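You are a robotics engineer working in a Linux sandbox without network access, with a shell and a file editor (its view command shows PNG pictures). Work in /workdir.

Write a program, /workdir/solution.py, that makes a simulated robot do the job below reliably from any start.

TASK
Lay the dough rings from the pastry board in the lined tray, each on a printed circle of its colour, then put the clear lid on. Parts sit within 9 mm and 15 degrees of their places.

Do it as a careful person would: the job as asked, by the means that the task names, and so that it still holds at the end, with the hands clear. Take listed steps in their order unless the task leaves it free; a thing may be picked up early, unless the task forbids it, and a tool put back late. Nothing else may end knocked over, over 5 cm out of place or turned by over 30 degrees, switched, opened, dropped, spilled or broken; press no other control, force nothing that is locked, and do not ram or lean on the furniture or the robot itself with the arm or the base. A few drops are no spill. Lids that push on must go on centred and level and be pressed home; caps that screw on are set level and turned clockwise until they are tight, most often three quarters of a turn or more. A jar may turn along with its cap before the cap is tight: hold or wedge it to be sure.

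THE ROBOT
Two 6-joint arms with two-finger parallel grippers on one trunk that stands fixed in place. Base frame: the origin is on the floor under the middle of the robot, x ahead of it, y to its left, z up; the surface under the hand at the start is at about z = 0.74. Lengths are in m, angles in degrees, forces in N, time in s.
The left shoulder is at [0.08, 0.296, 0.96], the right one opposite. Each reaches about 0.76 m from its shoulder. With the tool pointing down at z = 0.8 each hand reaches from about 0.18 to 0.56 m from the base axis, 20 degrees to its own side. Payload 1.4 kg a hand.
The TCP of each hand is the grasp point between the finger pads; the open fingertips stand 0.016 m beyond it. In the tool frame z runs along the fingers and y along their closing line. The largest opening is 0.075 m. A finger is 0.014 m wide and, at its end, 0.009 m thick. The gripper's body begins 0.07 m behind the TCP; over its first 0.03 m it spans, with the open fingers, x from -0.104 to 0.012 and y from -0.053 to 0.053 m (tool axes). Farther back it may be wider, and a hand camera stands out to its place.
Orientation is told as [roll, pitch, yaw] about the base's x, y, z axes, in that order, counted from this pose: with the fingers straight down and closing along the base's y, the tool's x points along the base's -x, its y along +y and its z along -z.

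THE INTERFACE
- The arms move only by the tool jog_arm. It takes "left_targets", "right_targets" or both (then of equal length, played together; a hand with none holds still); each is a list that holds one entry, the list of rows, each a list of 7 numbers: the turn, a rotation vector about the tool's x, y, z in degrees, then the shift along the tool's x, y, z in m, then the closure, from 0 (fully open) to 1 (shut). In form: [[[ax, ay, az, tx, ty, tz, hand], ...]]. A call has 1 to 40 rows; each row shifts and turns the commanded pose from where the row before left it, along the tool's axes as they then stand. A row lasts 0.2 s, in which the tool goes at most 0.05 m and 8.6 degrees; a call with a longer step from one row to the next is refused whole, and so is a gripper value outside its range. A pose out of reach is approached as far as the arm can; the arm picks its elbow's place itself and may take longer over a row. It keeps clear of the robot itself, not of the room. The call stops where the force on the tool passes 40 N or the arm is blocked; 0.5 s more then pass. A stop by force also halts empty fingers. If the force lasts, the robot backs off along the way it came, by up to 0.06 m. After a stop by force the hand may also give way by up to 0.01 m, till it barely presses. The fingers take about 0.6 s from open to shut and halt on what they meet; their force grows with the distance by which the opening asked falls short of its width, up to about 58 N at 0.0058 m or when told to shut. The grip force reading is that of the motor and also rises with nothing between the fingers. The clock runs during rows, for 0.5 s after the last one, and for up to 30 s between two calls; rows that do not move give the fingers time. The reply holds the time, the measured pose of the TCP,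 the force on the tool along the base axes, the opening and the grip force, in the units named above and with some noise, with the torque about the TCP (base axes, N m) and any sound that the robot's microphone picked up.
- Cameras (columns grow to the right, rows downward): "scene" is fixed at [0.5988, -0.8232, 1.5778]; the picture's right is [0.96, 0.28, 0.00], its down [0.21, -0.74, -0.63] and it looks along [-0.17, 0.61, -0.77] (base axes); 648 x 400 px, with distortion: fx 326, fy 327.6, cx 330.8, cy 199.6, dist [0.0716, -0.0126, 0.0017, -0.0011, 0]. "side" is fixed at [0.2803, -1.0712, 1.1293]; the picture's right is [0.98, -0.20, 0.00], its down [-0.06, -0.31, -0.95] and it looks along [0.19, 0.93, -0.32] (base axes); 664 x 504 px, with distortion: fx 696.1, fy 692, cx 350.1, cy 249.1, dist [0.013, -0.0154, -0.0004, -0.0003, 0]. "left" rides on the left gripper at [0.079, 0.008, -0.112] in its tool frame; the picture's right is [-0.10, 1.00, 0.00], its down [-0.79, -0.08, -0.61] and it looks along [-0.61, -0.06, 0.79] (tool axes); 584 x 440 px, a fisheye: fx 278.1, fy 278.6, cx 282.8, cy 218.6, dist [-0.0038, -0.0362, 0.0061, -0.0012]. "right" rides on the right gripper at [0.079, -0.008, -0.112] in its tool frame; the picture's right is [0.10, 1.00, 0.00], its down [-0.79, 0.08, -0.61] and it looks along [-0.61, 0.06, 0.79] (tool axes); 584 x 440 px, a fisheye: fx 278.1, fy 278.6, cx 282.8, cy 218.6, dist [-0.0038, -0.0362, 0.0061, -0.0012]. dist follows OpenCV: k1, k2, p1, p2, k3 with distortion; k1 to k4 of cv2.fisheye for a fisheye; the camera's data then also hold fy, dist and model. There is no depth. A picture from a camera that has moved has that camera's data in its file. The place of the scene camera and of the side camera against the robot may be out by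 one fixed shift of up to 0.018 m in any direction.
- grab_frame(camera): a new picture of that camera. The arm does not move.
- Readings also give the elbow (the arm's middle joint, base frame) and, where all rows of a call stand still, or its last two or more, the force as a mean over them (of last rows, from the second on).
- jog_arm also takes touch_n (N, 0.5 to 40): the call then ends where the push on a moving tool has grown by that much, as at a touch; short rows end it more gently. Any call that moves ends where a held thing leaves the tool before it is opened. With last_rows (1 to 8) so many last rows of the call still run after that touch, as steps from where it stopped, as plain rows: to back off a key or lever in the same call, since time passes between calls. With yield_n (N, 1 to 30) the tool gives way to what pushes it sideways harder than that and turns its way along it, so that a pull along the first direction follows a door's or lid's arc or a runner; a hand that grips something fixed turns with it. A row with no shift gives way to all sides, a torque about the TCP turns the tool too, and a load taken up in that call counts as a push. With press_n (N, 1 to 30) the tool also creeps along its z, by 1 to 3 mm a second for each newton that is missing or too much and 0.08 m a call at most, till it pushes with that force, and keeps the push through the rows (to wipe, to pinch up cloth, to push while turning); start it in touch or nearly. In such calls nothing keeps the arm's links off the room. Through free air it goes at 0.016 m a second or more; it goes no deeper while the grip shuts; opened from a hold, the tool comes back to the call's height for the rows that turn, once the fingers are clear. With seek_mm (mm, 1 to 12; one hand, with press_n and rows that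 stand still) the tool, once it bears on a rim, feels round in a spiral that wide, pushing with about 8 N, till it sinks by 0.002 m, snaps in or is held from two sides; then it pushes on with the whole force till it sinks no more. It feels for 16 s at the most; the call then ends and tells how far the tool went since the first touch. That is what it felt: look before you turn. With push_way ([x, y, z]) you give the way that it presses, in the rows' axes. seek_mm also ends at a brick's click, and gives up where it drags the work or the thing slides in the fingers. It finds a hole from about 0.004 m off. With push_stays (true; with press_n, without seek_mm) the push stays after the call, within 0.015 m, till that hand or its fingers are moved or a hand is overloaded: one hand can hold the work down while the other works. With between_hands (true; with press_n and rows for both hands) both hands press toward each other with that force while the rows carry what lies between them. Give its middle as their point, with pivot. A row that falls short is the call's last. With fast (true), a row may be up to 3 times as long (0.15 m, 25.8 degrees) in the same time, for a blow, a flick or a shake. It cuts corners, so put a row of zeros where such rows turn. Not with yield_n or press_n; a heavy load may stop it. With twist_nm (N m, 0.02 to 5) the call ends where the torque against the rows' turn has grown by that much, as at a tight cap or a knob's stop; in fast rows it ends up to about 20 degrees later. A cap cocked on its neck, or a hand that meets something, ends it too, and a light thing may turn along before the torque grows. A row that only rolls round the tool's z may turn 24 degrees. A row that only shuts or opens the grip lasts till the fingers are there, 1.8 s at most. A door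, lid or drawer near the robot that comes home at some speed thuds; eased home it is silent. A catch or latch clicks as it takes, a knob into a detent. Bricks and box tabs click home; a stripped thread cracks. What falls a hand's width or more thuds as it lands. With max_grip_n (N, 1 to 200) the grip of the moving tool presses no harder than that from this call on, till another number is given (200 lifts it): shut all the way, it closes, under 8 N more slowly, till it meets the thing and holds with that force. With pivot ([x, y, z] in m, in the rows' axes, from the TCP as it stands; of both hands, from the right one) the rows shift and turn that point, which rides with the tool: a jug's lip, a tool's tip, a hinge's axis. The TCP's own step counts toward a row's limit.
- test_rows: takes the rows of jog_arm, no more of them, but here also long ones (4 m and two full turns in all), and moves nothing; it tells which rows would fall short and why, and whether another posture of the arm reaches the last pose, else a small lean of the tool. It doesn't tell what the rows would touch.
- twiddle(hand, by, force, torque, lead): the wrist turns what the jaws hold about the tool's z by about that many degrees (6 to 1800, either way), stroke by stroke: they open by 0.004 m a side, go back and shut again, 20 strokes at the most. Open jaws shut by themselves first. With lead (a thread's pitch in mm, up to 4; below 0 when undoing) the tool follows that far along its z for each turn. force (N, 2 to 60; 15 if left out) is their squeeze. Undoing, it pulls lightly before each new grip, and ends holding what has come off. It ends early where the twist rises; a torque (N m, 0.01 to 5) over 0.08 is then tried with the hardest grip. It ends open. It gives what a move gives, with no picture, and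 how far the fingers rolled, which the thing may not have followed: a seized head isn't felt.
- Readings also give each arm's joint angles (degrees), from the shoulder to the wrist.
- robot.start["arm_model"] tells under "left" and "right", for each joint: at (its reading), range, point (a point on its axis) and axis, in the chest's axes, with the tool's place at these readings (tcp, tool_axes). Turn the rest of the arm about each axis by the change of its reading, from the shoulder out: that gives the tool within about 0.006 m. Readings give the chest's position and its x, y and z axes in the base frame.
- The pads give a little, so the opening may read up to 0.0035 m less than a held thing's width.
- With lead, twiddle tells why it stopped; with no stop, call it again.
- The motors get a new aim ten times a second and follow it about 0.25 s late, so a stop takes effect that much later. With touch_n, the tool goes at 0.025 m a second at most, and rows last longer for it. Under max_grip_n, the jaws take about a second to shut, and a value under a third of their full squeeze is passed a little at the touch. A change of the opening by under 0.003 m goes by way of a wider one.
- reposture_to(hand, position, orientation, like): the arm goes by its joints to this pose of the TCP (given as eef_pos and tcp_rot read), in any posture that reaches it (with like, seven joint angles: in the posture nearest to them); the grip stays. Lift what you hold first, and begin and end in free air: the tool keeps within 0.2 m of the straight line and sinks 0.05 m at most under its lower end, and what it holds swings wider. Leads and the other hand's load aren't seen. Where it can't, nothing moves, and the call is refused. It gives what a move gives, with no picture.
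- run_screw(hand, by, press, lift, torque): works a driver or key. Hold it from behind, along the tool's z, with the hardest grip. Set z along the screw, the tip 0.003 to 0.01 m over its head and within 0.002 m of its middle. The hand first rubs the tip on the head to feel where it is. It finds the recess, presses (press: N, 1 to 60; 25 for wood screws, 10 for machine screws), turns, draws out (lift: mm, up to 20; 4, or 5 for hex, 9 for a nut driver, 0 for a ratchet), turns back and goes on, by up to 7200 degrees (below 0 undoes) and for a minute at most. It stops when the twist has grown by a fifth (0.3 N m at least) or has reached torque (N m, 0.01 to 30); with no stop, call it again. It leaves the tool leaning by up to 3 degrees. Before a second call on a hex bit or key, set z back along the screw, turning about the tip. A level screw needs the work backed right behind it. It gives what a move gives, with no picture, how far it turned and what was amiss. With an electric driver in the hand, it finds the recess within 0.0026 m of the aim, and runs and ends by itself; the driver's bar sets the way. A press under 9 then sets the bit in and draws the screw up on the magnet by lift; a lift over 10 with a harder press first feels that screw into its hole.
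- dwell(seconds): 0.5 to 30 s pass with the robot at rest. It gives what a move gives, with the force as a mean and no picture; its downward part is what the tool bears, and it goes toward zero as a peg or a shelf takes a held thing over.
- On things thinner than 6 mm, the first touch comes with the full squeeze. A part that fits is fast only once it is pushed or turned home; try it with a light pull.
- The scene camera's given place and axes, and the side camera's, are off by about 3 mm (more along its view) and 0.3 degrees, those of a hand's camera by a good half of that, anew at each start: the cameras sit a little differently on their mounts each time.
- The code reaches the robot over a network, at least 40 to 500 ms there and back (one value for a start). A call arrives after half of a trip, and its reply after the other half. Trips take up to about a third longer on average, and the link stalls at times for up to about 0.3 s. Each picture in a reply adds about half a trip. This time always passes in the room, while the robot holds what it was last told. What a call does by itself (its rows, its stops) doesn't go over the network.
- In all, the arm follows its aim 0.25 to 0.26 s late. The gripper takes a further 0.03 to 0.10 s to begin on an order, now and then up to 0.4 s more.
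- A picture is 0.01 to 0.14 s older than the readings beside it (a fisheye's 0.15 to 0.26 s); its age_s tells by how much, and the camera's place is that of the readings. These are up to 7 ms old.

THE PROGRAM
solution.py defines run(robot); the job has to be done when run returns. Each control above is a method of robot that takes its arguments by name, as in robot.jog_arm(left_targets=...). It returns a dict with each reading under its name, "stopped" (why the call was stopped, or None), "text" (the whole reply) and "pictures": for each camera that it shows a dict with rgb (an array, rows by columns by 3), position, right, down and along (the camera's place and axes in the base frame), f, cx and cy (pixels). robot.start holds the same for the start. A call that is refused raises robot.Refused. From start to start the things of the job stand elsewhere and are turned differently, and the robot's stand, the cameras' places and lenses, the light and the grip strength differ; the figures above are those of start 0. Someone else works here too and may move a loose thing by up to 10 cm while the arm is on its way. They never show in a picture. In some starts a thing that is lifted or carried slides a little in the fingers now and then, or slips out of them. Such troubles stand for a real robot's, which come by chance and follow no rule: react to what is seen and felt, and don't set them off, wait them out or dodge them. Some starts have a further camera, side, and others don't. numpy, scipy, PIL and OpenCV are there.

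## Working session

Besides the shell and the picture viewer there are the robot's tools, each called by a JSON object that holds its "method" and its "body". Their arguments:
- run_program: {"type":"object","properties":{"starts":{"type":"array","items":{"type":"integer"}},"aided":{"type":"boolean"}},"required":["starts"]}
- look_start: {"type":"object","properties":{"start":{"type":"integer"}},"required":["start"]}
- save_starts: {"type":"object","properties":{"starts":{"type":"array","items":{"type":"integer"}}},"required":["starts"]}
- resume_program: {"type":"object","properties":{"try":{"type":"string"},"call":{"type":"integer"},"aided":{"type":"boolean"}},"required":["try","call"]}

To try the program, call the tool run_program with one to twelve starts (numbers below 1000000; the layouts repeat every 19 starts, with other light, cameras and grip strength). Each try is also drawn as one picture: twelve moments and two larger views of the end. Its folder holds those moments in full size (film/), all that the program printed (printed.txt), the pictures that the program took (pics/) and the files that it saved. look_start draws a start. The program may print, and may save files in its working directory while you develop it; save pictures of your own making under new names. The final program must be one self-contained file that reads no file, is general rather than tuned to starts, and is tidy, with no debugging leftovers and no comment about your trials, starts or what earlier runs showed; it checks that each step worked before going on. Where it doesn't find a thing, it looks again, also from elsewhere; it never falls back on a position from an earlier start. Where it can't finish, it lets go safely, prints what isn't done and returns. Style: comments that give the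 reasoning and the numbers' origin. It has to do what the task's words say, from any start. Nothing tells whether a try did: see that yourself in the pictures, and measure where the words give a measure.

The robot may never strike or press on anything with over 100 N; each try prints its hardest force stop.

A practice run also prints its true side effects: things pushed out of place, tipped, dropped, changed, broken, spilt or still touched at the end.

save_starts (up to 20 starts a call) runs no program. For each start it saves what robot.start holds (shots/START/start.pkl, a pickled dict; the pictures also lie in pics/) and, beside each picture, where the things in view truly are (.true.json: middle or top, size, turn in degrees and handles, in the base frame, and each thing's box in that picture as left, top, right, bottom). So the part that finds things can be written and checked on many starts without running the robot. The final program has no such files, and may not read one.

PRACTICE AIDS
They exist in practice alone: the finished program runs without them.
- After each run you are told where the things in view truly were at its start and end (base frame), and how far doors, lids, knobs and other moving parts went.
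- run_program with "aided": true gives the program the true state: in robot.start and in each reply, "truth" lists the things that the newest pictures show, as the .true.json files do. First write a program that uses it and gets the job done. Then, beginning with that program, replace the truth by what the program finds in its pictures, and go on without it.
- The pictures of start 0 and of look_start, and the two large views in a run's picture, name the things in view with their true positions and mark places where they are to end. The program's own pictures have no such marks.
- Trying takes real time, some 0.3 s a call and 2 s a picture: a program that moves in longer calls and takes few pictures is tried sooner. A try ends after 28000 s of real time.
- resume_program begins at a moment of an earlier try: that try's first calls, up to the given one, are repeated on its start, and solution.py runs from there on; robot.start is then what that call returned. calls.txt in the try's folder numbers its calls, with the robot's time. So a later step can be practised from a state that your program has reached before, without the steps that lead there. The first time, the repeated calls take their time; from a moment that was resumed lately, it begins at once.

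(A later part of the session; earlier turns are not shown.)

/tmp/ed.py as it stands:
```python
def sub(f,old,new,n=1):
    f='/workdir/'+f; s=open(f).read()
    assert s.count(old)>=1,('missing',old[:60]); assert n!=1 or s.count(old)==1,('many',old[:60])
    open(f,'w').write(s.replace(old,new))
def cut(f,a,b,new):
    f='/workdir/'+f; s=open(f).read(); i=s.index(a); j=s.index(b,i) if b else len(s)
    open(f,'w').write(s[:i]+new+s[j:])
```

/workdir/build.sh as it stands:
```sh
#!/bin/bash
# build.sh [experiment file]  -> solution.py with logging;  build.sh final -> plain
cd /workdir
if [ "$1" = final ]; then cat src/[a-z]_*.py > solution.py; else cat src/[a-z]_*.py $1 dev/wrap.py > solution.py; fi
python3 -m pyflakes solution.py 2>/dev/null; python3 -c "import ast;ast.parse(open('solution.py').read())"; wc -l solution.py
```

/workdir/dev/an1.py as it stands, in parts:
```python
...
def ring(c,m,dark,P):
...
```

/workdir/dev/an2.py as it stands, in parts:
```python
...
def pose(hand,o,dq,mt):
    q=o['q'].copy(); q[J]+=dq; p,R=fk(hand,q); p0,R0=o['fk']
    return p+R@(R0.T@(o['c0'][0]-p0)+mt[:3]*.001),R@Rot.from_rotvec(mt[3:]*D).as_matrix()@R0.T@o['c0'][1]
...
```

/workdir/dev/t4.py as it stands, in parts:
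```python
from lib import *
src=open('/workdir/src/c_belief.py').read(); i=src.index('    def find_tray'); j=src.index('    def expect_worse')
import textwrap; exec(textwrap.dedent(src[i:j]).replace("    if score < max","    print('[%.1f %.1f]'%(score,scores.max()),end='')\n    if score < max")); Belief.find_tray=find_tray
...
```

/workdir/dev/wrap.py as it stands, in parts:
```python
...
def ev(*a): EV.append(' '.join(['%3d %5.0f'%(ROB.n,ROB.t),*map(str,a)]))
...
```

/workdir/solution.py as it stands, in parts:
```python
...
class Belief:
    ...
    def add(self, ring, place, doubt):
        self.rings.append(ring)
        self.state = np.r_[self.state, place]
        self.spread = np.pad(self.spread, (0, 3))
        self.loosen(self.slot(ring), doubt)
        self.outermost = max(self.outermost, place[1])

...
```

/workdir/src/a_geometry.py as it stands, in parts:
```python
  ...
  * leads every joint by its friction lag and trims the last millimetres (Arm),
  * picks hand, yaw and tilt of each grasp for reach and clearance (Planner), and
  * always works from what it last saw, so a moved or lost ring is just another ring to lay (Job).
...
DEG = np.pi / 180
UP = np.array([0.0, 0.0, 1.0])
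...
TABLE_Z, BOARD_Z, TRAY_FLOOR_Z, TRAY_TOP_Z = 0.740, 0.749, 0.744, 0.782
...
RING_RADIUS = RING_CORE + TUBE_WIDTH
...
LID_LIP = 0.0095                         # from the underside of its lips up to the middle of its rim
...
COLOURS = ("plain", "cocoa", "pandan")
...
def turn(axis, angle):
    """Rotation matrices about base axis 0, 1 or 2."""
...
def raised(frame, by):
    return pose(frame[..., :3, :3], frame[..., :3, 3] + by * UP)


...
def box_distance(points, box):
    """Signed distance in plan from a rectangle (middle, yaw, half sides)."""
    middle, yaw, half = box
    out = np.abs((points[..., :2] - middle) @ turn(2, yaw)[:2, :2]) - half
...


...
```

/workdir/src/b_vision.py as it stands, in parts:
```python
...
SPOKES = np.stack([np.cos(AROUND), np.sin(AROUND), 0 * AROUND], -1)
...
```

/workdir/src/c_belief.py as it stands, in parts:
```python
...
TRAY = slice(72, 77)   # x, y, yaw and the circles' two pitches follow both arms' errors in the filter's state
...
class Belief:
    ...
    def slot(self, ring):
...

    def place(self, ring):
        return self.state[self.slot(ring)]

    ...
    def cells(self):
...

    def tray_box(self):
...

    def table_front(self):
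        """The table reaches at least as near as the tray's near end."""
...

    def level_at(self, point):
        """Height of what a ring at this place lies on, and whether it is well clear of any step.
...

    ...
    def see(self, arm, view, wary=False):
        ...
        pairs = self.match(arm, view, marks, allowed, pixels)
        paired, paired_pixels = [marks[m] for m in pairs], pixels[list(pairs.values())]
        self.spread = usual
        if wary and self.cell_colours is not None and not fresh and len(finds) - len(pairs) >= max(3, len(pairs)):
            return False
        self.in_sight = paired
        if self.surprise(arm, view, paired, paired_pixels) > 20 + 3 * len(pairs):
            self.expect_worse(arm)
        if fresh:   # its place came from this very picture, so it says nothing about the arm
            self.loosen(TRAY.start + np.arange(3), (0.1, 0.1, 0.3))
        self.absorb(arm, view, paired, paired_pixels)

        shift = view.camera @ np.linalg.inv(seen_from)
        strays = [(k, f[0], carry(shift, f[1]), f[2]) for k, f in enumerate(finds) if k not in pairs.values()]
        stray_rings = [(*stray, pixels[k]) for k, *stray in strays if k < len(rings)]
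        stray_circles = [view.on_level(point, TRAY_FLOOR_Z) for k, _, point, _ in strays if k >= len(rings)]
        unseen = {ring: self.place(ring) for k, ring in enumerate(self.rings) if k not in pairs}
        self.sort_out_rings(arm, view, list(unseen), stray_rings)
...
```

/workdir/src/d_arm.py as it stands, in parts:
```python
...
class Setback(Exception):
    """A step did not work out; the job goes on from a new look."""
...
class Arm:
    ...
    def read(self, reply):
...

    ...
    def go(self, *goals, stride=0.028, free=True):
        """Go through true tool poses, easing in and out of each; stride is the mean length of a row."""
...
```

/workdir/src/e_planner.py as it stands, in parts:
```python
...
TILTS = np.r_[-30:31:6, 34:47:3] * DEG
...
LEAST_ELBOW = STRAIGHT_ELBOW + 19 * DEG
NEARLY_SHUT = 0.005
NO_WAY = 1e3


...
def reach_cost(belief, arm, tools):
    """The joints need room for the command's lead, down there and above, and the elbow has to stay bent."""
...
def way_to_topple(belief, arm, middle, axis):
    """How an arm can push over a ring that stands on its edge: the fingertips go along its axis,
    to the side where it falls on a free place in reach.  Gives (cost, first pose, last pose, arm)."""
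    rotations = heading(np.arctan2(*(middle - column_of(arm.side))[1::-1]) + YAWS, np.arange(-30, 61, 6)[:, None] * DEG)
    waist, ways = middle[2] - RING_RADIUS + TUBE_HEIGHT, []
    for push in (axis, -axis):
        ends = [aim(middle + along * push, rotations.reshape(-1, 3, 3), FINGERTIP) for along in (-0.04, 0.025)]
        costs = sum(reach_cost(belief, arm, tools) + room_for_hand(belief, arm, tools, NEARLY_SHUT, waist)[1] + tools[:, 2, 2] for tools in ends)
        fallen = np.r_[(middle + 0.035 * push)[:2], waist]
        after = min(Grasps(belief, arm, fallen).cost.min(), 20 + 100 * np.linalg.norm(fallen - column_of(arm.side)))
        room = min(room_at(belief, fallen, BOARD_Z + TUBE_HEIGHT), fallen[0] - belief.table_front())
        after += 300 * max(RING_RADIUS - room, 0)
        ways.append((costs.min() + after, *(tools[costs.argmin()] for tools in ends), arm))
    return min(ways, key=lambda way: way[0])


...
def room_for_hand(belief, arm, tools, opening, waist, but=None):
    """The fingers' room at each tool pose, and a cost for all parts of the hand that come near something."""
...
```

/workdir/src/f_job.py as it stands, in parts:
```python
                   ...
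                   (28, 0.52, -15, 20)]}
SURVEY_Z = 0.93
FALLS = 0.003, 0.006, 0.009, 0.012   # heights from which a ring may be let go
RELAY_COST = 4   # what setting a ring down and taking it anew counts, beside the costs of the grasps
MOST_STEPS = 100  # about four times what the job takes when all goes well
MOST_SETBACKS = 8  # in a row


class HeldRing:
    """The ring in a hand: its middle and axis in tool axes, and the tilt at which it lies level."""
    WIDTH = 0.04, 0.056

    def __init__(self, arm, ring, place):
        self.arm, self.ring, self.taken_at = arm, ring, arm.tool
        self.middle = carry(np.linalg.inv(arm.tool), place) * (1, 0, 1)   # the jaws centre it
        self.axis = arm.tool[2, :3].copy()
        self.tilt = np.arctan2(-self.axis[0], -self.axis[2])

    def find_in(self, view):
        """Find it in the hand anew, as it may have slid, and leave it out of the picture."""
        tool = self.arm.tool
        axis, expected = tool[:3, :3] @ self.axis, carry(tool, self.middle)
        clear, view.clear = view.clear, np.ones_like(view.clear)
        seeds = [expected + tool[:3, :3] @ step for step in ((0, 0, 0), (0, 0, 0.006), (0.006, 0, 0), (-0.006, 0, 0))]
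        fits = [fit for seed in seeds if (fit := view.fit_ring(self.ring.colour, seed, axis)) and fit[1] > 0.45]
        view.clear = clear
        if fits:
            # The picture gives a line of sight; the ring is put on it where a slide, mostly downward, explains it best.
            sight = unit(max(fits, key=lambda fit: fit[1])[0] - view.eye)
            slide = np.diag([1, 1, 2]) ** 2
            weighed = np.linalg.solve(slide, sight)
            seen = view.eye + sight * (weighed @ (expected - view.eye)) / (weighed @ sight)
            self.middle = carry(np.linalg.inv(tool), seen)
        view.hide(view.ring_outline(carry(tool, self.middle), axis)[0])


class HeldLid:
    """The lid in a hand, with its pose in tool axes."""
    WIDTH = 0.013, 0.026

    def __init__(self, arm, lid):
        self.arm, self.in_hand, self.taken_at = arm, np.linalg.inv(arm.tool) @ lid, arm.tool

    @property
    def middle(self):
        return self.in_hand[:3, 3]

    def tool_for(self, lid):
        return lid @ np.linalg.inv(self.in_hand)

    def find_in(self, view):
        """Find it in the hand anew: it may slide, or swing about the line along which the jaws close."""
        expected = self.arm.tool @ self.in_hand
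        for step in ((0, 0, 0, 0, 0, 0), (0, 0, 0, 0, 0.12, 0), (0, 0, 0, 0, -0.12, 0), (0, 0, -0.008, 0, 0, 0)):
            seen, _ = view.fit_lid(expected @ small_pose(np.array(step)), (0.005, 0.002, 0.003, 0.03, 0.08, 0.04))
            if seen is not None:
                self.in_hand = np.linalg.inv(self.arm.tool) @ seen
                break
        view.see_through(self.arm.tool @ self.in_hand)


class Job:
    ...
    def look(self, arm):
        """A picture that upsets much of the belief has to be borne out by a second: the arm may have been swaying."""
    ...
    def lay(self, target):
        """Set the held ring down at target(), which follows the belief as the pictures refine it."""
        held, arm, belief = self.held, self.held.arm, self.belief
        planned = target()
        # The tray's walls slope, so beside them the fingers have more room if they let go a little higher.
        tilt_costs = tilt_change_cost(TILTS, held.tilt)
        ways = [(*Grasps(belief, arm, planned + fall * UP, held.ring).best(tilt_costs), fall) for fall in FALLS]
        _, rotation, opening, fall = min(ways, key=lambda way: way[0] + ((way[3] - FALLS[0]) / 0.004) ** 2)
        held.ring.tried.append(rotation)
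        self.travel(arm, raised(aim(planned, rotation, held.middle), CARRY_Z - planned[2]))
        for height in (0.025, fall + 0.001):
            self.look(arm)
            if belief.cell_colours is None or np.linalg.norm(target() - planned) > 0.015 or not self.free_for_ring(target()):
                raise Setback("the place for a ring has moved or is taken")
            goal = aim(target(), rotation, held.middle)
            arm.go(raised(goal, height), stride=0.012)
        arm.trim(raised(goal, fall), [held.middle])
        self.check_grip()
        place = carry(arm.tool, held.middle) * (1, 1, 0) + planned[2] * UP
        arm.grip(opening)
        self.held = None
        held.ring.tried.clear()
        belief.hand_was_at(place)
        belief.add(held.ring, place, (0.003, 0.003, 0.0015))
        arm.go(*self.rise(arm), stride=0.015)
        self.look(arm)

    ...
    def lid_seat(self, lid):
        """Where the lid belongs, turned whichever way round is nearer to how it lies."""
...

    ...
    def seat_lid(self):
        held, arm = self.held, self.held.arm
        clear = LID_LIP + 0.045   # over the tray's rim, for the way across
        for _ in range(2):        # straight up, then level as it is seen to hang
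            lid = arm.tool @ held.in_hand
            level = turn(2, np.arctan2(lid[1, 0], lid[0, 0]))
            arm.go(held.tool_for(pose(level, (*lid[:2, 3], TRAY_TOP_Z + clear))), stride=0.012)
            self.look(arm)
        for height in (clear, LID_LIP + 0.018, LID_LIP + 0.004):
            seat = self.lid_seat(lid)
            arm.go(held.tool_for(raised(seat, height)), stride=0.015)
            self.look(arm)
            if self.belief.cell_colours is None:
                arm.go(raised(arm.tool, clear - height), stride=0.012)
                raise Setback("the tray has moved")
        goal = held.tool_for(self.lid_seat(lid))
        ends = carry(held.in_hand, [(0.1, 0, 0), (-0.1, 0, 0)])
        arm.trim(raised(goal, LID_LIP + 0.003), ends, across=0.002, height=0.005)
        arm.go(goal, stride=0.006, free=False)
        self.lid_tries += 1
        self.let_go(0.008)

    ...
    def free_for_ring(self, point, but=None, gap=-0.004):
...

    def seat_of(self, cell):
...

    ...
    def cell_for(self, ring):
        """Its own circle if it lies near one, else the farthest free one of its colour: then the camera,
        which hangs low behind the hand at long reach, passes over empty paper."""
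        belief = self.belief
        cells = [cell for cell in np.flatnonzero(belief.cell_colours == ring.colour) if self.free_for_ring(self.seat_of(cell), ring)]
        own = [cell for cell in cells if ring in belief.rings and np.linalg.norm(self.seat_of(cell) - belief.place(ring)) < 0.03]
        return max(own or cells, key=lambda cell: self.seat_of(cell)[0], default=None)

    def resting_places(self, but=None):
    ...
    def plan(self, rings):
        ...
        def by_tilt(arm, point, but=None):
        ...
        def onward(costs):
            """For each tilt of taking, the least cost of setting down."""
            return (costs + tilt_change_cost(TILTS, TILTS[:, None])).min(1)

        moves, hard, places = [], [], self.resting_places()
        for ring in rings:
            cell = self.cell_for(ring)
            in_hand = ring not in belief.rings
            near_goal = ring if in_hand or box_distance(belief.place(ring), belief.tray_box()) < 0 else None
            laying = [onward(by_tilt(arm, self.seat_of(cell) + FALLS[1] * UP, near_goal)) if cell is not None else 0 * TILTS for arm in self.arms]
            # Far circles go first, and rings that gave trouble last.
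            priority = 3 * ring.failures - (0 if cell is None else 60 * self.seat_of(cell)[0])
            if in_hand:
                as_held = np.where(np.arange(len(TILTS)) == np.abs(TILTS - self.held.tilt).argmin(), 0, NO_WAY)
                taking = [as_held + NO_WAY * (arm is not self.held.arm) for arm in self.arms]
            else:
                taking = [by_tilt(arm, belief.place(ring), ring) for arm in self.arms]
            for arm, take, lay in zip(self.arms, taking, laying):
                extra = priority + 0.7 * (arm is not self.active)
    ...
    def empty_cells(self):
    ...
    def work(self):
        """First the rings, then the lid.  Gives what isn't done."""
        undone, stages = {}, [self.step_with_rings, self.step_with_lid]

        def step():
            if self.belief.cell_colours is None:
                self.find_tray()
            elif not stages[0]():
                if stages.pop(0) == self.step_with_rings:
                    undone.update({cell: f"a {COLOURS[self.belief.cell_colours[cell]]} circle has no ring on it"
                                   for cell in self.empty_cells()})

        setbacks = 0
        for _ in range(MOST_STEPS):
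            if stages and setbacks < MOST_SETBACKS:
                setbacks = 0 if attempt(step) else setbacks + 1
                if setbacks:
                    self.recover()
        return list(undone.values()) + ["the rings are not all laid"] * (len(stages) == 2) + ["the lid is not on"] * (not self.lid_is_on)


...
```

View /workdir/view/a.png

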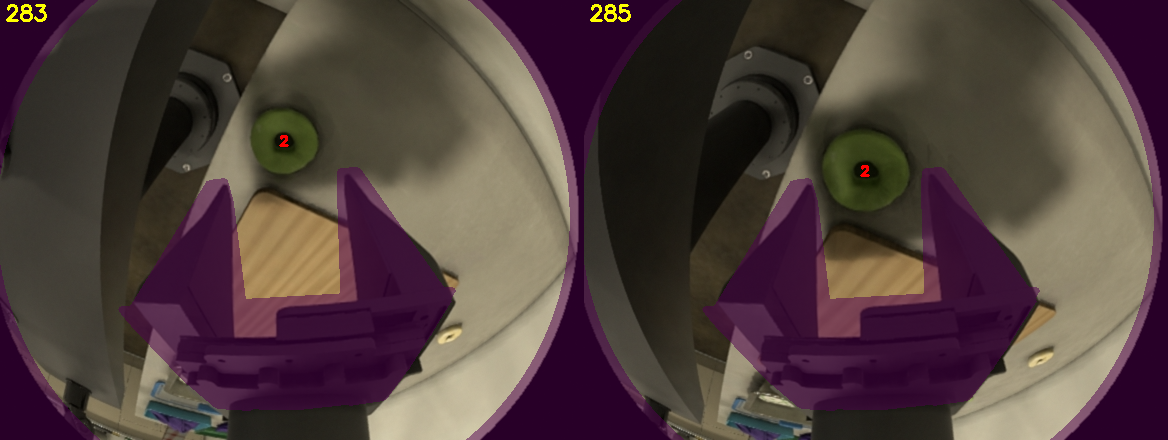

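```bash
cd /workdir; python3 - <<'E'
exec(open('/tmp/ed.py').read())
sub('src/c_belief.py','''        if fresh:   # its place came from this very picture, so it says nothing about the arm
''','''        # A tray's place that came from this very picture says nothing about the arm.
        if fresh and not all(isinstance(mark, Ring) for mark in paired):
''')
cut('src/f_job.py','''        clear = LID_LIP + 0.045   # over''','''        goal = held.tool_for(self.lid_seat(lid))''','''        high = TRAY_TOP_Z + LID_LIP + 0.045   # clear of the tray's rim, for the way across

        def move_and_look(lid, z):
            arm.go(held.tool_for(raised(lid, z - lid[2, 3])), stride=0.014)
            self.look(arm)
            if self.belief.cell_colours is None:
                arm.go(raised(arm.tool, high - z), stride=0.012)
                raise Setback("the tray has moved")

        for _ in range(2):   # straight up, then level as it is seen to hang
            lid = arm.tool @ held.in_hand
            move_and_look(pose(turn(2, np.arctan2(lid[1, 0], lid[0, 0])), lid[:3, 3]), high)
        for z in (high, high - 0.026, high - 0.04):   # the last leaves 5 mm under its lips
            move_and_look(self.lid_seat(lid), z)
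''')
sub('src/f_job.py','''        _, rotation, opening, fall = min(ways, key=lambda way: way[0] + ((way[3] - FALLS[0]) / 0.004) ** 2)
''','''        cost, rotation, opening, fall = min(ways, key=lambda way: way[0] + ((way[3] - FALLS[0]) / 0.004) ** 2)
        if cost >= NO_WAY:
            raise Setback("the place for a ring is out of reach")
''')
E
cat > dev/e9.py <<'E'

# e7 without shoves by a whole pitch, plus two made-up standing rings to run the toppling moves
_job_run=run
def run(robot):
    rng=np.random.default_rng(int(robot.start['left_eef_pos'][0]*1e4)); n={'pick':0,'lid':0}
    def shove(B,d,yaw):
        c=B.cells().mean(0); box=B.tray_box(); box=(box[0].copy(),box[1],box[2])
        for r in B.rings:
            if box_distance(B.place(r),box)<0: B.state[B.slot(r)]=c+turn(2,yaw)@(B.place(r)-c)+(*d,0)
        B.state[TRAY][:3]+=(*d,yaw); ev('SHOVE',np.array(d)*1000,yaw/DEG); print('%.0f'%ROB.t,'shove',np.array(d)*1000,round(yaw/DEG))
    def rand():
        a=rng.uniform(0,2*np.pi); return rng.uniform(.02,.09)*np.array([np.cos(a),abs(np.sin(a))*-1]),rng.choice([0,rng.uniform(-8,8)*DEG])
    pick,take,lay=Job.pick,Job.take_lid,Job.lay; k1=rng.integers(3,14)
    def pick2(s,*a):
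        pick(s,*a); n['pick']+=1
        if n['pick']==k1: shove(s.belief,*rand())
    def lay2(s,*a):
        lay(s,*a)
        if n['pick'] in (9,12):
            for _ in range(200):
                p=np.array([rng.uniform(.3,.75),rng.uniform(-.05,.42),0]); lev,flat=s.belief.level_at(p)
                if flat and box_distance(p,s.belief.tray_box())>.02 and s.free_for_ring(p,gap=.005) and p[0]>s.belief.table_front()+.03:
                    p[2]=lev+RING_RADIUS; s.belief.standing=(p,SPOKES[rng.integers(24)]); s.belief.lost_at=None; print('%.0f'%ROB.t,'fake standing',p*1000); break
    def take2(s,lid):
        take(s,lid); n['lid']+=1
        if n['lid']==1: shove(s.belief,*rand())
    Job.pick,Job.take_lid,Job.lay=pick2,take2,lay2
    _job_run(robot)
E
./build.sh dev/e9.py; sed -n '/def seat_lid/,/def let_go/p' src/f_job.py
```

```text
2011 solution.py
    def seat_lid(self):
        held, arm = self.held, self.held.arm
        high = TRAY_TOP_Z + LID_LIP + 0.045   # clear of the tray's rim, for the way across

        def move_and_look(lid, z):
            arm.go(held.tool_for(raised(lid, z - lid[2, 3])), stride=0.014)
            self.look(arm)
            if self.belief.cell_colours is None:
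                arm.go(raised(arm.tool, high - z), stride=0.012)
                raise Setback("the tray has moved")

        for _ in range(2):   # straight up, then level as it is seen to hang
            lid = arm.tool @ held.in_hand
            move_and_look(pose(turn(2, np.arctan2(lid[1, 0], lid[0, 0])), lid[:3, 3]), high)
        for z in (high, high - 0.026, high - 0.04):   # the last leaves 5 mm under its lips
            move_and_look(self.lid_seat(lid), z)
        goal = held.tool_for(self.lid_seat(lid))
        ends = carry(held.in_hand, [(0.1, 0, 0), (-0.1, 0, 0)])
        arm.trim(raised(goal, LID_LIP + 0.003), ends, across=0.002, height=0.005)
        arm.go(goal, stride=0.006, free=False)
        self.lid_tries += 1
        self.let_go(0.008)

    def let_go(self, lower_by):
```

{"method": "run_program", "body": {"starts": [168,170,152,156,166,163], "aided": true}}

```text
start 168: the program ran to its end; ended at 943 s after 472 calls; force stops 0; side effects: none; picture: runs/025_start168/film.png
truly, at the start (base frame, m): lined tray middle [0.42, -0.195, 0.761], turned -90.0 degrees; plain dough ring middle [0.228, 0.238, 0.753], turned -53.0 degrees; plain dough ring middle [0.345, -0.015, 0.757], turned 54.0 degrees; plain dough ring middle [0.431, 0.151, 0.757], turned -27.0 degrees; plain dough ring middle [0.287, 0.079, 0.757], turned -136.0 degrees; plain dough ring middle [0.503, 0.079, 0.757], turned -52.0 degrees; cocoa dough ring middle [0.346, 0.353, 0.748], turned 12.0 degrees; cocoa dough ring middle [0.633, 0.181, 0.748], turned 45.0 degrees; cocoa dough ring middle [0.288, 0.151, 0.757], turned 157.0 degrees; cocoa dough ring middle [0.458, 0.252, 0.757], turned -80.0 degrees; cocoa dough ring middle [0.658, -0.035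, 0.748], turned -75.0 degrees; pandan dough ring middle [0.227, -0.021, 0.752], turned -164.0 degrees; pandan dough ring middle [0.469, 0.325, 0.748], turned -87.0 degrees; pandan dough ring middle [0.66, 0.316, 0.748], turned 63.0 degrees; pandan dough ring middle [0.359, 0.151, 0.757], turned 65.0 degrees; pandan dough ring middle [0.431, 0.079, 0.757], turned 40.0 degrees
truly, at the end (base frame, m): lined tray middle [0.419, -0.193, 0.761], turned -90.0 degrees; plain dough ring middle [0.303, -0.128, 0.752], turned -107.0 degrees; plain dough ring middle [0.536, -0.13, 0.752], turned -38.0 degrees; plain dough ring middle [0.42, -0.131, 0.752], turned -56.0 degrees; plain dough ring middle [0.359, -0.13, 0.752], turned -136.0 degrees; plain dough ring middle [0.479, -0.131, 0.752], turned -143.0 degrees; cocoa dough ring middle [0.361, -0.195, 0.752], turned -39.0 degrees; cocoa dough ring middle [0.419, -0.194, 0.752], turned 16.0 degrees; cocoa dough ring middle [0.537, -0.195, 0.752], turned 123.0 degrees; cocoa dough ring middle [0.477, -0.196, 0.752], turned -126.0 degrees; cocoa dough ring middle [0.302, -0.191, 0.752], turned -126.0 degrees; pandan dough ring middle [0.358, -0.257, 0.752], turned -132.0 degrees; pandan dough ring middle [0.423, -0.262, 0.752], turned -136.0 degrees; pandan dough ring middle [0.3, -0.259, 0.752], turned 7.0 degrees; pandan dough ring middle [0.477, -0.258, 0.752], turned 37.0 degrees; pandan dough ring middle [0.536, -0.26, 0.752], turned 34.0 degrees
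118 Setback: a ring is not where it was
337 fake standing [503.  178.8 774.3]
459 fake standing [606.7 -33.2 765.3]
493 shove [ 65.7 -40. ] 0
500 Setback: the place for a ring has moved or is taken
864 shove [ 15.  -43.2] 0
871 Setback: the tray has moved
The rings lie on their circles and the lid is on.
TRUE n 15 worst 6.2 mean 2.3 tray [-1.  2.]

start 170: the program ran to its end; ended at 948 s after 462 calls; force stops 0; side effects: none; picture: runs/025_start170/film.png
truly, at the start (base frame, m): lined tray middle [0.436, -0.194, 0.761], turned -90.0 degrees; plain dough ring middle [0.343, 0.309, 0.748], turned 2.0 degrees; plain dough ring middle [0.442, -0.003, 0.757], turned 90.0 degrees; plain dough ring middle [0.431, 0.151, 0.757], turned -27.0 degrees; plain dough ring middle [0.287, 0.079, 0.757], turned -136.0 degrees; plain dough ring middle [0.503, 0.079, 0.757], turned -52.0 degrees; cocoa dough ring middle [0.358, 0.223, 0.757], turned -2.0 degrees; cocoa dough ring middle [0.59, 0.007, 0.748], turned -164.0 degrees; cocoa dough ring middle [0.288, 0.151, 0.757], turned 157.0 degrees; cocoa dough ring middle [0.246, 0.322, 0.748], turned -131.0 degrees; cocoa dough ring middle [0.504, 0.223, 0.757], turned 174.0 degrees; pandan dough ring middle [0.259, -0.006, 0.757], turned -134.0 degrees; pandan dough ring middle [0.541, 0.332, 0.748], turned 166.0 degrees; pandan dough ring middle [0.659, 0.124, 0.748], turned 15.0 degrees; pandan dough ring middle [0.359, 0.151, 0.757], turned 65.0 degrees; pandan dough ring middle [0.431, 0.079, 0.757], turned 40.0 degrees
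truly, at the end (base frame, m): lined tray middle [0.437, -0.194, 0.761], turned -90.0 degrees; plain dough ring middle [0.379, -0.132, 0.752], turned -45.0 degrees; plain dough ring middle [0.553, -0.129, 0.752], turned 89.0 degrees; plain dough ring middle [0.321, -0.132, 0.752], turned -42.0 degrees; plain dough ring middle [0.438, -0.133, 0.752], turned -129.0 degrees; plain dough ring middle [0.495, -0.128, 0.752], turned -42.0 degrees; cocoa dough ring middle [0.435, -0.195, 0.752], turned -35.0 degrees; cocoa dough ring middle [0.494, -0.193, 0.752], turned -159.0 degrees; cocoa dough ring middle [0.555, -0.194, 0.752], turned 124.0 degrees; cocoa dough ring middle [0.32, -0.194, 0.752], turned -173.0 degrees; cocoa dough ring middle [0.377, -0.195, 0.752], turned 140.0 degrees; pandan dough ring middle [0.496, -0.255, 0.752], turned -161.0 degrees; pandan dough ring middle [0.378, -0.26, 0.752], turned 21.0 degrees; pandan dough ring middle [0.316, -0.262, 0.752], turned -21.0 degrees; pandan dough ring middle [0.435, -0.26, 0.752], turned 33.0 degrees; pandan dough ring middle [0.553, -0.258, 0.752], turned 34.0 degrees
128 Setback: a ring is not where it was
256 shove [ 22.1 -34.5] 0
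262 Setback: the place for a ring has moved or is taken
383 fake standing [748.9 274.8 765.3]
536 fake standing [463.6 389.8 765.3]
706 Setback: the right arm stopped: stopped in row 11 (right hand): the held thing left the tool; the commanded pose is now
851 shove [-15.3 -52.2] 0
870 Setback: the tray has moved
The rings lie on their circles and the lid is on.
TRUE n 15 worst 5.2 mean 2.2 tray [1. 0.]

start 152: the program ran to its end; ended at 798 s after 417 calls; force stops 0; side effects: none; picture: runs/025_start152/film.png
truly, at the start (base frame, m): lined tray middle [0.454, -0.204, 0.761], turned -90.0 degrees; plain dough ring middle [0.267, 0.255, 0.757], turned -88.0 degrees; plain dough ring middle [0.417, -0.009, 0.757], turned 1.0 degrees; plain dough ring middle [0.344, 0.303, 0.748], turned 10.0 degrees; plain dough ring middle [0.287, 0.079, 0.757], turned -136.0 degrees; plain dough ring middle [0.636, -0.022, 0.748], turned 149.0 degrees; cocoa dough ring middle [0.358, 0.223, 0.757], turned -2.0 degrees; cocoa dough ring middle [0.502, -0.014, 0.757], turned -143.0 degrees; cocoa dough ring middle [0.288, 0.151, 0.757], turned 157.0 degrees; cocoa dough ring middle [0.359, 0.078, 0.757], turned 132.0 degrees; cocoa dough ring middle [0.436, 0.176, 0.757], turned -47.0 degrees; pandan dough ring middle [0.287, 0.007, 0.757], turned -69.0 degrees; pandan dough ring middle [0.478, 0.31, 0.748], turned -128.0 degrees; pandan dough ring middle [0.689, 0.164, 0.748], turned 66.0 degrees; pandan dough ring middle [0.666, 0.252, 0.748], turned 47.0 degrees; pandan dough ring middle [0.431, 0.079, 0.757], turned 40.0 degrees
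truly, at the end (base frame, m): lined tray middle [0.455, -0.202, 0.761], turned -90.0 degrees; plain dough ring middle [0.394, -0.139, 0.752], turned -75.0 degrees; plain dough ring middle [0.573, -0.137, 0.752], turned 3.0 degrees; plain dough ring middle [0.335, -0.137, 0.752], turned -78.0 degrees; plain dough ring middle [0.517, -0.136, 0.752], turned -176.0 degrees; plain dough ring middle [0.458, -0.138, 0.752], turned -160.0 degrees; cocoa dough ring middle [0.338, -0.201, 0.752], turned -60.0 degrees; cocoa dough ring middle [0.572, -0.201, 0.752], turned -164.0 degrees; cocoa dough ring middle [0.397, -0.203, 0.752], turned 116.0 degrees; cocoa dough ring middle [0.514, -0.203, 0.752], turned 98.0 degrees; cocoa dough ring middle [0.454, -0.202, 0.752], turned -90.0 degrees; pandan dough ring middle [0.511, -0.265, 0.752], turned -65.0 degrees; pandan dough ring middle [0.455, -0.266, 0.752], turned 127.0 degrees; pandan dough ring middle [0.338, -0.266, 0.752], turned 22.0 degrees; pandan dough ring middle [0.397, -0.265, 0.752], turned 4.0 degrees; pandan dough ring middle [0.572, -0.266, 0.752], turned 34.0 degrees
308 fake standing [611.2 177.7 765.3]
410 shove [ 16.9 -25.1] 0
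416 Setback: the place for a ring has moved or is taken
717 shove [-72.8 -23.4] 8
723 Setback: the tray has moved
The rings lie on their circles and the lid is on.
TRUE n 15 worst 3.7 mean 1.6 tray [1. 2.]

start 156: the program ran to its end; ended at 829 s after 421 calls; force stops 0; side effects: none; picture: runs/025_start156/film.png
truly, at the start (base frame, m): lined tray middle [0.484, -0.203, 0.761], turned -89.0 degrees; plain dough ring middle [0.3, 0.233, 0.757], turned -9.0 degrees; plain dough ring middle [0.45, -0.003, 0.757], turned 9.0 degrees; plain dough ring middle [0.52, 0.301, 0.748], turned -11.0 degrees; plain dough ring middle [0.337, 0.079, 0.757], turned -136.0 degrees; plain dough ring middle [0.644, 0.026, 0.748], turned -70.0 degrees; cocoa dough ring middle [0.314, 0.337, 0.748], turned 163.0 degrees; cocoa dough ring middle [0.648, 0.302, 0.748], turned -80.0 degrees; cocoa dough ring middle [0.338, 0.151, 0.757], turned 157.0 degrees; cocoa dough ring middle [0.459, 0.077, 0.757], turned -6.0 degrees; cocoa dough ring middle [0.369, 0.246, 0.757], turned 2.0 degrees; pandan dough ring middle [0.541, 0.073, 0.757], turned -92.0 degrees; pandan dough ring middle [0.481, 0.224, 0.757], turned -94.0 degrees; pandan dough ring middle [0.756, 0.035, 0.748], turned -166.0 degrees; pandan dough ring middle [0.409, 0.151, 0.757], turned 65.0 degrees; pandan dough ring middle [0.519, 0.145, 0.757], turned -88.0 degrees
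truly, at the end (base frame, m): lined tray middle [0.488, -0.199, 0.761], turned -89.0 degrees; plain dough ring middle [0.429, -0.137, 0.752], turned -13.0 degrees; plain dough ring middle [0.606, -0.132, 0.752], turned 12.0 degrees; plain dough ring middle [0.486, -0.136, 0.752], turned -128.0 degrees; plain dough ring middle [0.545, -0.134, 0.752], turned -148.0 degrees; plain dough ring middle [0.369, -0.137, 0.752], turned -82.0 degrees; cocoa dough ring middle [0.43, -0.2, 0.752], turned 27.0 degrees; cocoa dough ring middle [0.37, -0.2, 0.752], turned -108.0 degrees; cocoa dough ring middle [0.546, -0.198, 0.752], turned 112.0 degrees; cocoa dough ring middle [0.604, -0.198, 0.752], turned -44.0 degrees; cocoa dough ring middle [0.49, -0.203, 0.752], turned -59.0 degrees; pandan dough ring middle [0.548, -0.261, 0.752], turned -81.0 degrees; pandan dough ring middle [0.431, -0.265, 0.752], turned -128.0 degrees; pandan dough ring middle [0.373, -0.264, 0.752], turned 152.0 degrees; pandan dough ring middle [0.606, -0.262, 0.752], turned 46.0 degrees; pandan dough ring middle [0.489, -0.261, 0.752], turned -174.0 degrees
321 fake standing [580.2 337.  765.3]
421 shove [  0.4 -26.3] -3
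429 Setback: the place for a ring has moved or is taken
748 shove [ 25.5 -43.8] 2
755 Setback: the tray has moved
The rings lie on their circles and the lid is on.
TRUE n 15 worst 4.5 mean 1.5 tray [4. 4.]

start 166: the program ran to its end; ended at 1060 s after 479 calls; force stops 0; side effects: none; picture: runs/025_start166/film.png
truly, at the start (base frame, m): lined tray middle [0.443, -0.196, 0.761], turned -89.0 degrees; plain dough ring middle [0.271, 0.336, 0.748], turned -13.0 degrees; plain dough ring middle [0.359, 0.007, 0.757], turned -161.0 degrees; plain dough ring middle [0.431, 0.151, 0.757], turned -27.0 degrees; plain dough ring middle [0.229, 0.126, 0.753], turned -6.0 degrees; plain dough ring middle [0.556, 0.31, 0.748], turned 80.0 degrees; cocoa dough ring middle [0.358, 0.223, 0.757], turned -2.0 degrees; cocoa dough ring middle [0.431, 0.006, 0.757], turned 107.0 degrees; cocoa dough ring middle [0.529, 0.047, 0.757], turned 62.0 degrees; cocoa dough ring middle [0.359, 0.078, 0.757], turned 132.0 degrees; cocoa dough ring middle [0.504, 0.223, 0.757], turned 174.0 degrees; pandan dough ring middle [0.287, 0.007, 0.757], turned -69.0 degrees; pandan dough ring middle [0.431, 0.223, 0.757], turned -94.0 degrees; pandan dough ring middle [0.503, 0.151, 0.757], turned -119.0 degrees; pandan dough ring middle [0.38, 0.351, 0.748], turned -42.0 degrees; pandan dough ring middle [0.705, 0.049, 0.748], turned -50.0 degrees
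truly, at the end (base frame, m): lined tray middle [0.443, -0.196, 0.761], turned -89.0 degrees; plain dough ring middle [0.386, -0.13, 0.752], turned -148.0 degrees; plain dough ring middle [0.558, -0.13, 0.752], turned -164.0 degrees; plain dough ring middle [0.5, -0.13, 0.752], turned -123.0 degrees; plain dough ring middle [0.327, -0.139, 0.752], turned -41.0 degrees; plain dough ring middle [0.442, -0.133, 0.752], turned 31.0 degrees; cocoa dough ring middle [0.384, -0.199, 0.752], turned -26.0 degrees; cocoa dough ring middle [0.56, -0.194, 0.752], turned 79.0 degrees; cocoa dough ring middle [0.441, -0.196, 0.752], turned 42.0 degrees; cocoa dough ring middle [0.501, -0.195, 0.752], turned 94.0 degrees; cocoa dough ring middle [0.327, -0.196, 0.752], turned 108.0 degrees; pandan dough ring middle [0.561, -0.259, 0.752], turned -86.0 degrees; pandan dough ring middle [0.445, -0.256, 0.752], turned 158.0 degrees; pandan dough ring middle [0.504, -0.258, 0.752], turned 148.0 degrees; pandan dough ring middle [0.386, -0.261, 0.752], turned -98.0 degrees; pandan dough ring middle [0.325, -0.264, 0.752], turned -77.0 degrees
365 fake standing [672.  129.5 765.3]
457 Setback: a ring is not where it was
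505 shove [-51.1 -34.8] 0
515 Setback: the place for a ring has moved or is taken
595 Setback: the left arm stopped: stopped in row 11 (left hand): the held thing left the tool; the commanded pose is now t
969 shove [-28.   -2.3] 0
977 Setback: the tray has moved
The rings lie on their circles and the lid is on.
TRUE n 15 worst 5.8 mean 2.1 tray [0. 0.]

start 163: the program ran to its end; ended at 842 s after 412 calls; force stops 0; side effects: none; picture: runs/025_start163/film.png
truly, at the start (base frame, m): lined tray middle [0.52, -0.095, 0.761], turned -90.0 degrees; plain dough ring middle [0.374, 0.368, 0.756], turned -167.0 degrees; plain dough ring middle [0.493, 0.081, 0.757], turned 9.0 degrees; plain dough ring middle [0.648, 0.429, 0.748], turned 21.0 degrees; plain dough ring middle [0.387, 0.179, 0.757], turned -136.0 degrees; plain dough ring middle [0.775, 0.101, 0.748], turned -177.0 degrees; cocoa dough ring middle [0.458, 0.323, 0.757], turned -2.0 degrees; cocoa dough ring middle [0.607, 0.088, 0.757], turned -151.0 degrees; cocoa dough ring middle [0.388, 0.251, 0.757], turned 157.0 degrees; cocoa dough ring middle [0.459, 0.178, 0.757], turned 132.0 degrees; cocoa dough ring middle [0.562, 0.43, 0.748], turned 134.0 degrees; pandan dough ring middle [0.387, 0.107, 0.757], turned -69.0 degrees; pandan dough ring middle [0.604, 0.178, 0.757], turned 136.0 degrees; pandan dough ring middle [0.759, 0.29, 0.748], turned 35.0 degrees; pandan dough ring middle [0.459, 0.251, 0.757], turned 65.0 degrees; pandan dough ring middle [0.534, 0.257, 0.757], turned -100.0 degrees
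truly, at the end (base frame, m): lined tray middle [0.519, -0.095, 0.761], turned -90.0 degrees; plain dough ring middle [0.462, -0.025, 0.752], turned 69.0 degrees; plain dough ring middle [0.636, -0.032, 0.752], turned -25.0 degrees; plain dough ring middle [0.518, -0.028, 0.752], turned -34.0 degrees; plain dough ring middle [0.578, -0.03, 0.752], turned -159.0 degrees; plain dough ring middle [0.401, -0.032, 0.752], turned 157.0 degrees; cocoa dough ring middle [0.461, -0.094, 0.752], turned -45.0 degrees; cocoa dough ring middle [0.576, -0.092, 0.752], turned -155.0 degrees; cocoa dough ring middle [0.518, -0.096, 0.752], turned 130.0 degrees; cocoa dough ring middle [0.638, -0.095, 0.752], turned 106.0 degrees; cocoa dough ring middle [0.402, -0.095, 0.752], turned 105.0 degrees; pandan dough ring middle [0.577, -0.16, 0.752], turned -104.0 degrees; pandan dough ring middle [0.52, -0.16, 0.752], turned 97.0 degrees; pandan dough ring middle [0.399, -0.159, 0.752], turned -6.0 degrees; pandan dough ring middle [0.635, -0.16, 0.752], turned 30.0 degrees; pandan dough ring middle [0.458, -0.155, 0.752], turned -145.0 degrees
105 Setback: the jaws closed to 0.049 m, not well on a ring
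372 fake standing [593.1  94.9 774.3]
468 shove [-32.3 -10.5] -7
477 Setback: the place for a ring has moved or is taken
764 shove [ 45.3 -62.3] 0
770 Setback: the tray has moved
The rings lie on their circles and the lid is on.
TRUE n 15 worst 5.9 mean 2.1 tray [-1.  0.]
```

```bash
cd /workdir; ls runs/025_start163 runs/025_start163/film | head -40; ./build.sh final; grep -n -i -E "trial|start [0-9]|earlier|debug|TODO|run [0-9]|layout|truth" solution.py; awk 'length>130' solution.py | wc -l; awk '{ if (length>m) m=length } END {print m}' solution.py; python3 - <<'E'
import ast,re
s=open('/workdir/solution.py').read(); t=ast.parse(s)
names=set()
for n in ast.walk(t):
    if isinstance(n,(ast.FunctionDef,ast.ClassDef)): names.add(n.name)
for n in t.body:
    if isinstance(n,ast.Assign):
        for x in ast.walk(n.targets[0]):
            if isinstance(x,ast.Name): names.add(x.id)
print('unused:',[n for n in names if len(re.findall(r'\b'+n+r'\b',s))<2])
E
awk 'length>130 {print FILENAME": "FNR": "length}' src/*.py
```

```text
runs/025_start163:
calls.txt
events.txt
film
film.png
log.pkl
pics
printed.txt
solution.py

runs/025_start163/film:
00_0s.png
01_31s.png
02_73s.png
03_101s.png
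04_153s.png
05_194s.png
06_275s.png
07_349s.png
08_487s.png
09_611s.png
10_801s.png
11_842s.png
1884 solution.py
689:        """The Kalman update for misses = rows @ (truth - state) + noise; gives the step and the new spread."""
1278:    # The robot keeps clear of itself by its readings, which can be 2 cm from the truth, so both need room.
4
146
unused: ['run']
src/e_planner.py: 104: 145
src/f_job.py: 422: 133
src/f_job.py: 458: 146
src/f_job.py: 576: 137
```

```bash
cd /workdir; python3 - <<'E'
exec(open('/tmp/ed.py').read())
sub('src/a_geometry.py','for reach and clearance (Planner), and','for reach and clearance (Grasps), and')
sub('src/c_belief.py','misses = rows @ (truth - state) + noise','misses = rows @ (error of the state) + noise')
sub('src/e_planner.py','which can be 2 cm from the truth, so both need room','which can be 2 cm off, so the pose as read needs room too')
sub('src/e_planner.py','''NEARLY_SHUT = 0.005
NO_WAY = 1e3
''','''NEARLY_SHUT = 0.005   # for pushing: the two fingertips are then wider than a ring's hole
# Costs are squares of how far a pose falls short of an easy one, so that 1 is a small drawback and 10 a
# real risk of touching something; from NO_WAY on, it can't be done.
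NO_WAY = 1e3
''')
sub('src/e_planner.py','''        costs = sum(reach_cost(belief, arm, tools) + room_for_hand(belief, arm, tools, NEARLY_SHUT, waist)[1] + tools[:, 2, 2] for tools in ends)
''','''        costs = sum(reach_cost(belief, arm, tools) + room_for_hand(belief, arm, tools, NEARLY_SHUT, waist)[1] + tools[:, 2, 2]
                    for tools in ends)
''')
sub('src/f_job.py','''            laying = [onward(by_tilt(arm, self.seat_of(cell) + FALLS[1] * UP, near_goal)) if cell is not None else 0 * TILTS for arm in self.arms]
''','''            laying = [0 * TILTS if cell is None else onward(by_tilt(arm, self.seat_of(cell) + FALLS[1] * UP, near_goal))
                      for arm in self.arms]
''')
sub('src/f_job.py','''        own = [cell for cell in cells if ring in belief.rings and np.linalg.norm(self.seat_of(cell) - belief.place(ring)) < 0.03]
''','''        own = [cell for cell in cells
               if ring in belief.rings and np.linalg.norm(self.seat_of(cell) - belief.place(ring)) < 0.03]
''')
sub('src/f_job.py','''        cells = [cell for cell in np.flatnonzero(belief.cell_colours == ring.colour) if self.free_for_ring(self.seat_of(cell), ring)]
''','''        cells = [cell for cell in np.flatnonzero(belief.cell_colours == ring.colour)
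                 if self.free_for_ring(self.seat_of(cell), ring)]
''')
sub('src/f_job.py','''        return list(undone.values()) + ["the rings are not all laid"] * (len(stages) == 2) + ["the lid is not on"] * (not self.lid_is_on)
''','''        if self.step_with_rings in stages:
            undone.append("the rings are not all laid")
        return undone if self.lid_is_on else undone + ["the lid is not on"]
''')
sub('src/f_job.py','''        undone, stages = {}, [self''','''        undone, stages = [], [self''')
sub('src/f_job.py','''            elif not stages[0]():
                if stages.pop(0) == self.step_with_rings:
                    undone.update({cell: f"a {COLOURS[self.belief.cell_colours[cell]]} circle has no ring on it"
                                   for cell in self.empty_cells()})
''','''            elif not stages[0]() and stages.pop(0) == self.step_with_rings:
                empty = self.belief.cell_colours[self.empty_cells()]
                undone.extend(f"a {COLOURS[colour]} circle has no ring on it" for colour in empty)
''')
sub('src/f_job.py','''    WIDTH = 0.04, 0.056
''','''    WIDTH = 0.04, 0.056   # openings that fit its 0.051 m; the pads give, and it may be held off its middle
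''')
sub('src/f_job.py','''    WIDTH = 0.013, 0.026
''','''    WIDTH = 0.013, 0.026   # openings that fit its handle's 0.019 m
''')
sub('src/f_job.py','''FALLS = 0.003, 0.006, 0.009, 0.012   # heights from which a ring may be let go
RELAY_COST = 4   # what setting a ring down and taking it anew counts, beside the costs of the grasps
MOST_STEPS = 100  # about four times what the job takes when all goes well
MOST_SETBACKS = 8  # in a row
''','''FALLS = 0.003, 0.006, 0.009, 0.012   # heights from which a ring may be let go
RELAY_COST = 4      # what setting a ring down and taking it anew counts, beside the costs of the grasps
MOST_STEPS = 100    # for 15 rings, some relays and the lid, about four times what is needed
MOST_SETBACKS = 8   # in a row
''')
sub('src/f_job.py','''SURVEY_Z = 0.93
''','''SURVEY_Z = 0.93   # the camera is then 0.3 m over the table, where a ring is some 45 px wide
''')
E
./build.sh final; python3 -c "
import sys; sys.path.insert(0,'/workdir'); import solution, numpy as np; print(np.array([0,1,2])[[]])"; rm -rf __pycache__; cp solution.py /tmp/final_v1.py; md5sum solution.py; tail -45 solution.py
```

```text
1891 solution.py
[]
4a14ca832a2e0f449f784845eb94e167  solution.py
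            attempt(arm.grip, arm.opening + 0.01)
        attempt(arm.go, *self.rise(arm))

    def work(self):
        """First the rings, then the lid.  Gives what isn't done."""
        undone, stages = [], [self.step_with_rings, self.step_with_lid]

        def step():
            if self.belief.cell_colours is None:
                self.find_tray()
            elif not stages[0]() and stages.pop(0) == self.step_with_rings:
                empty = self.belief.cell_colours[self.empty_cells()]
                undone.extend(f"a {COLOURS[colour]} circle has no ring on it" for colour in empty)

        setbacks = 0
        for _ in range(MOST_STEPS):
            if stages and setbacks < MOST_SETBACKS:
                setbacks = 0 if attempt(step) else setbacks + 1
                if setbacks:
                    self.recover()
        if self.step_with_rings in stages:
            undone.append("the rings are not all laid")
        return undone if self.lid_is_on else undone + ["the lid is not on"]


def attempt(action, *arguments):
    """Whether an action went through; a setback is told."""
    try:
        action(*arguments)
        return True
    except Setback as setback:
        print("Setback:", setback)
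        return False


def run(robot):
    job = Job(robot)
    attempt(job.survey)
    undone = job.work()
    if job.held:
        attempt(job.put_back)
    for _ in range(3):   # the hand must end clear, even if its way up is stopped once or twice
        if not job.active or attempt(job.park, job.active):
            break
    print("Not done: " + "; ".join(undone) if undone else "The rings lie on their circles and the lid is on.")
```

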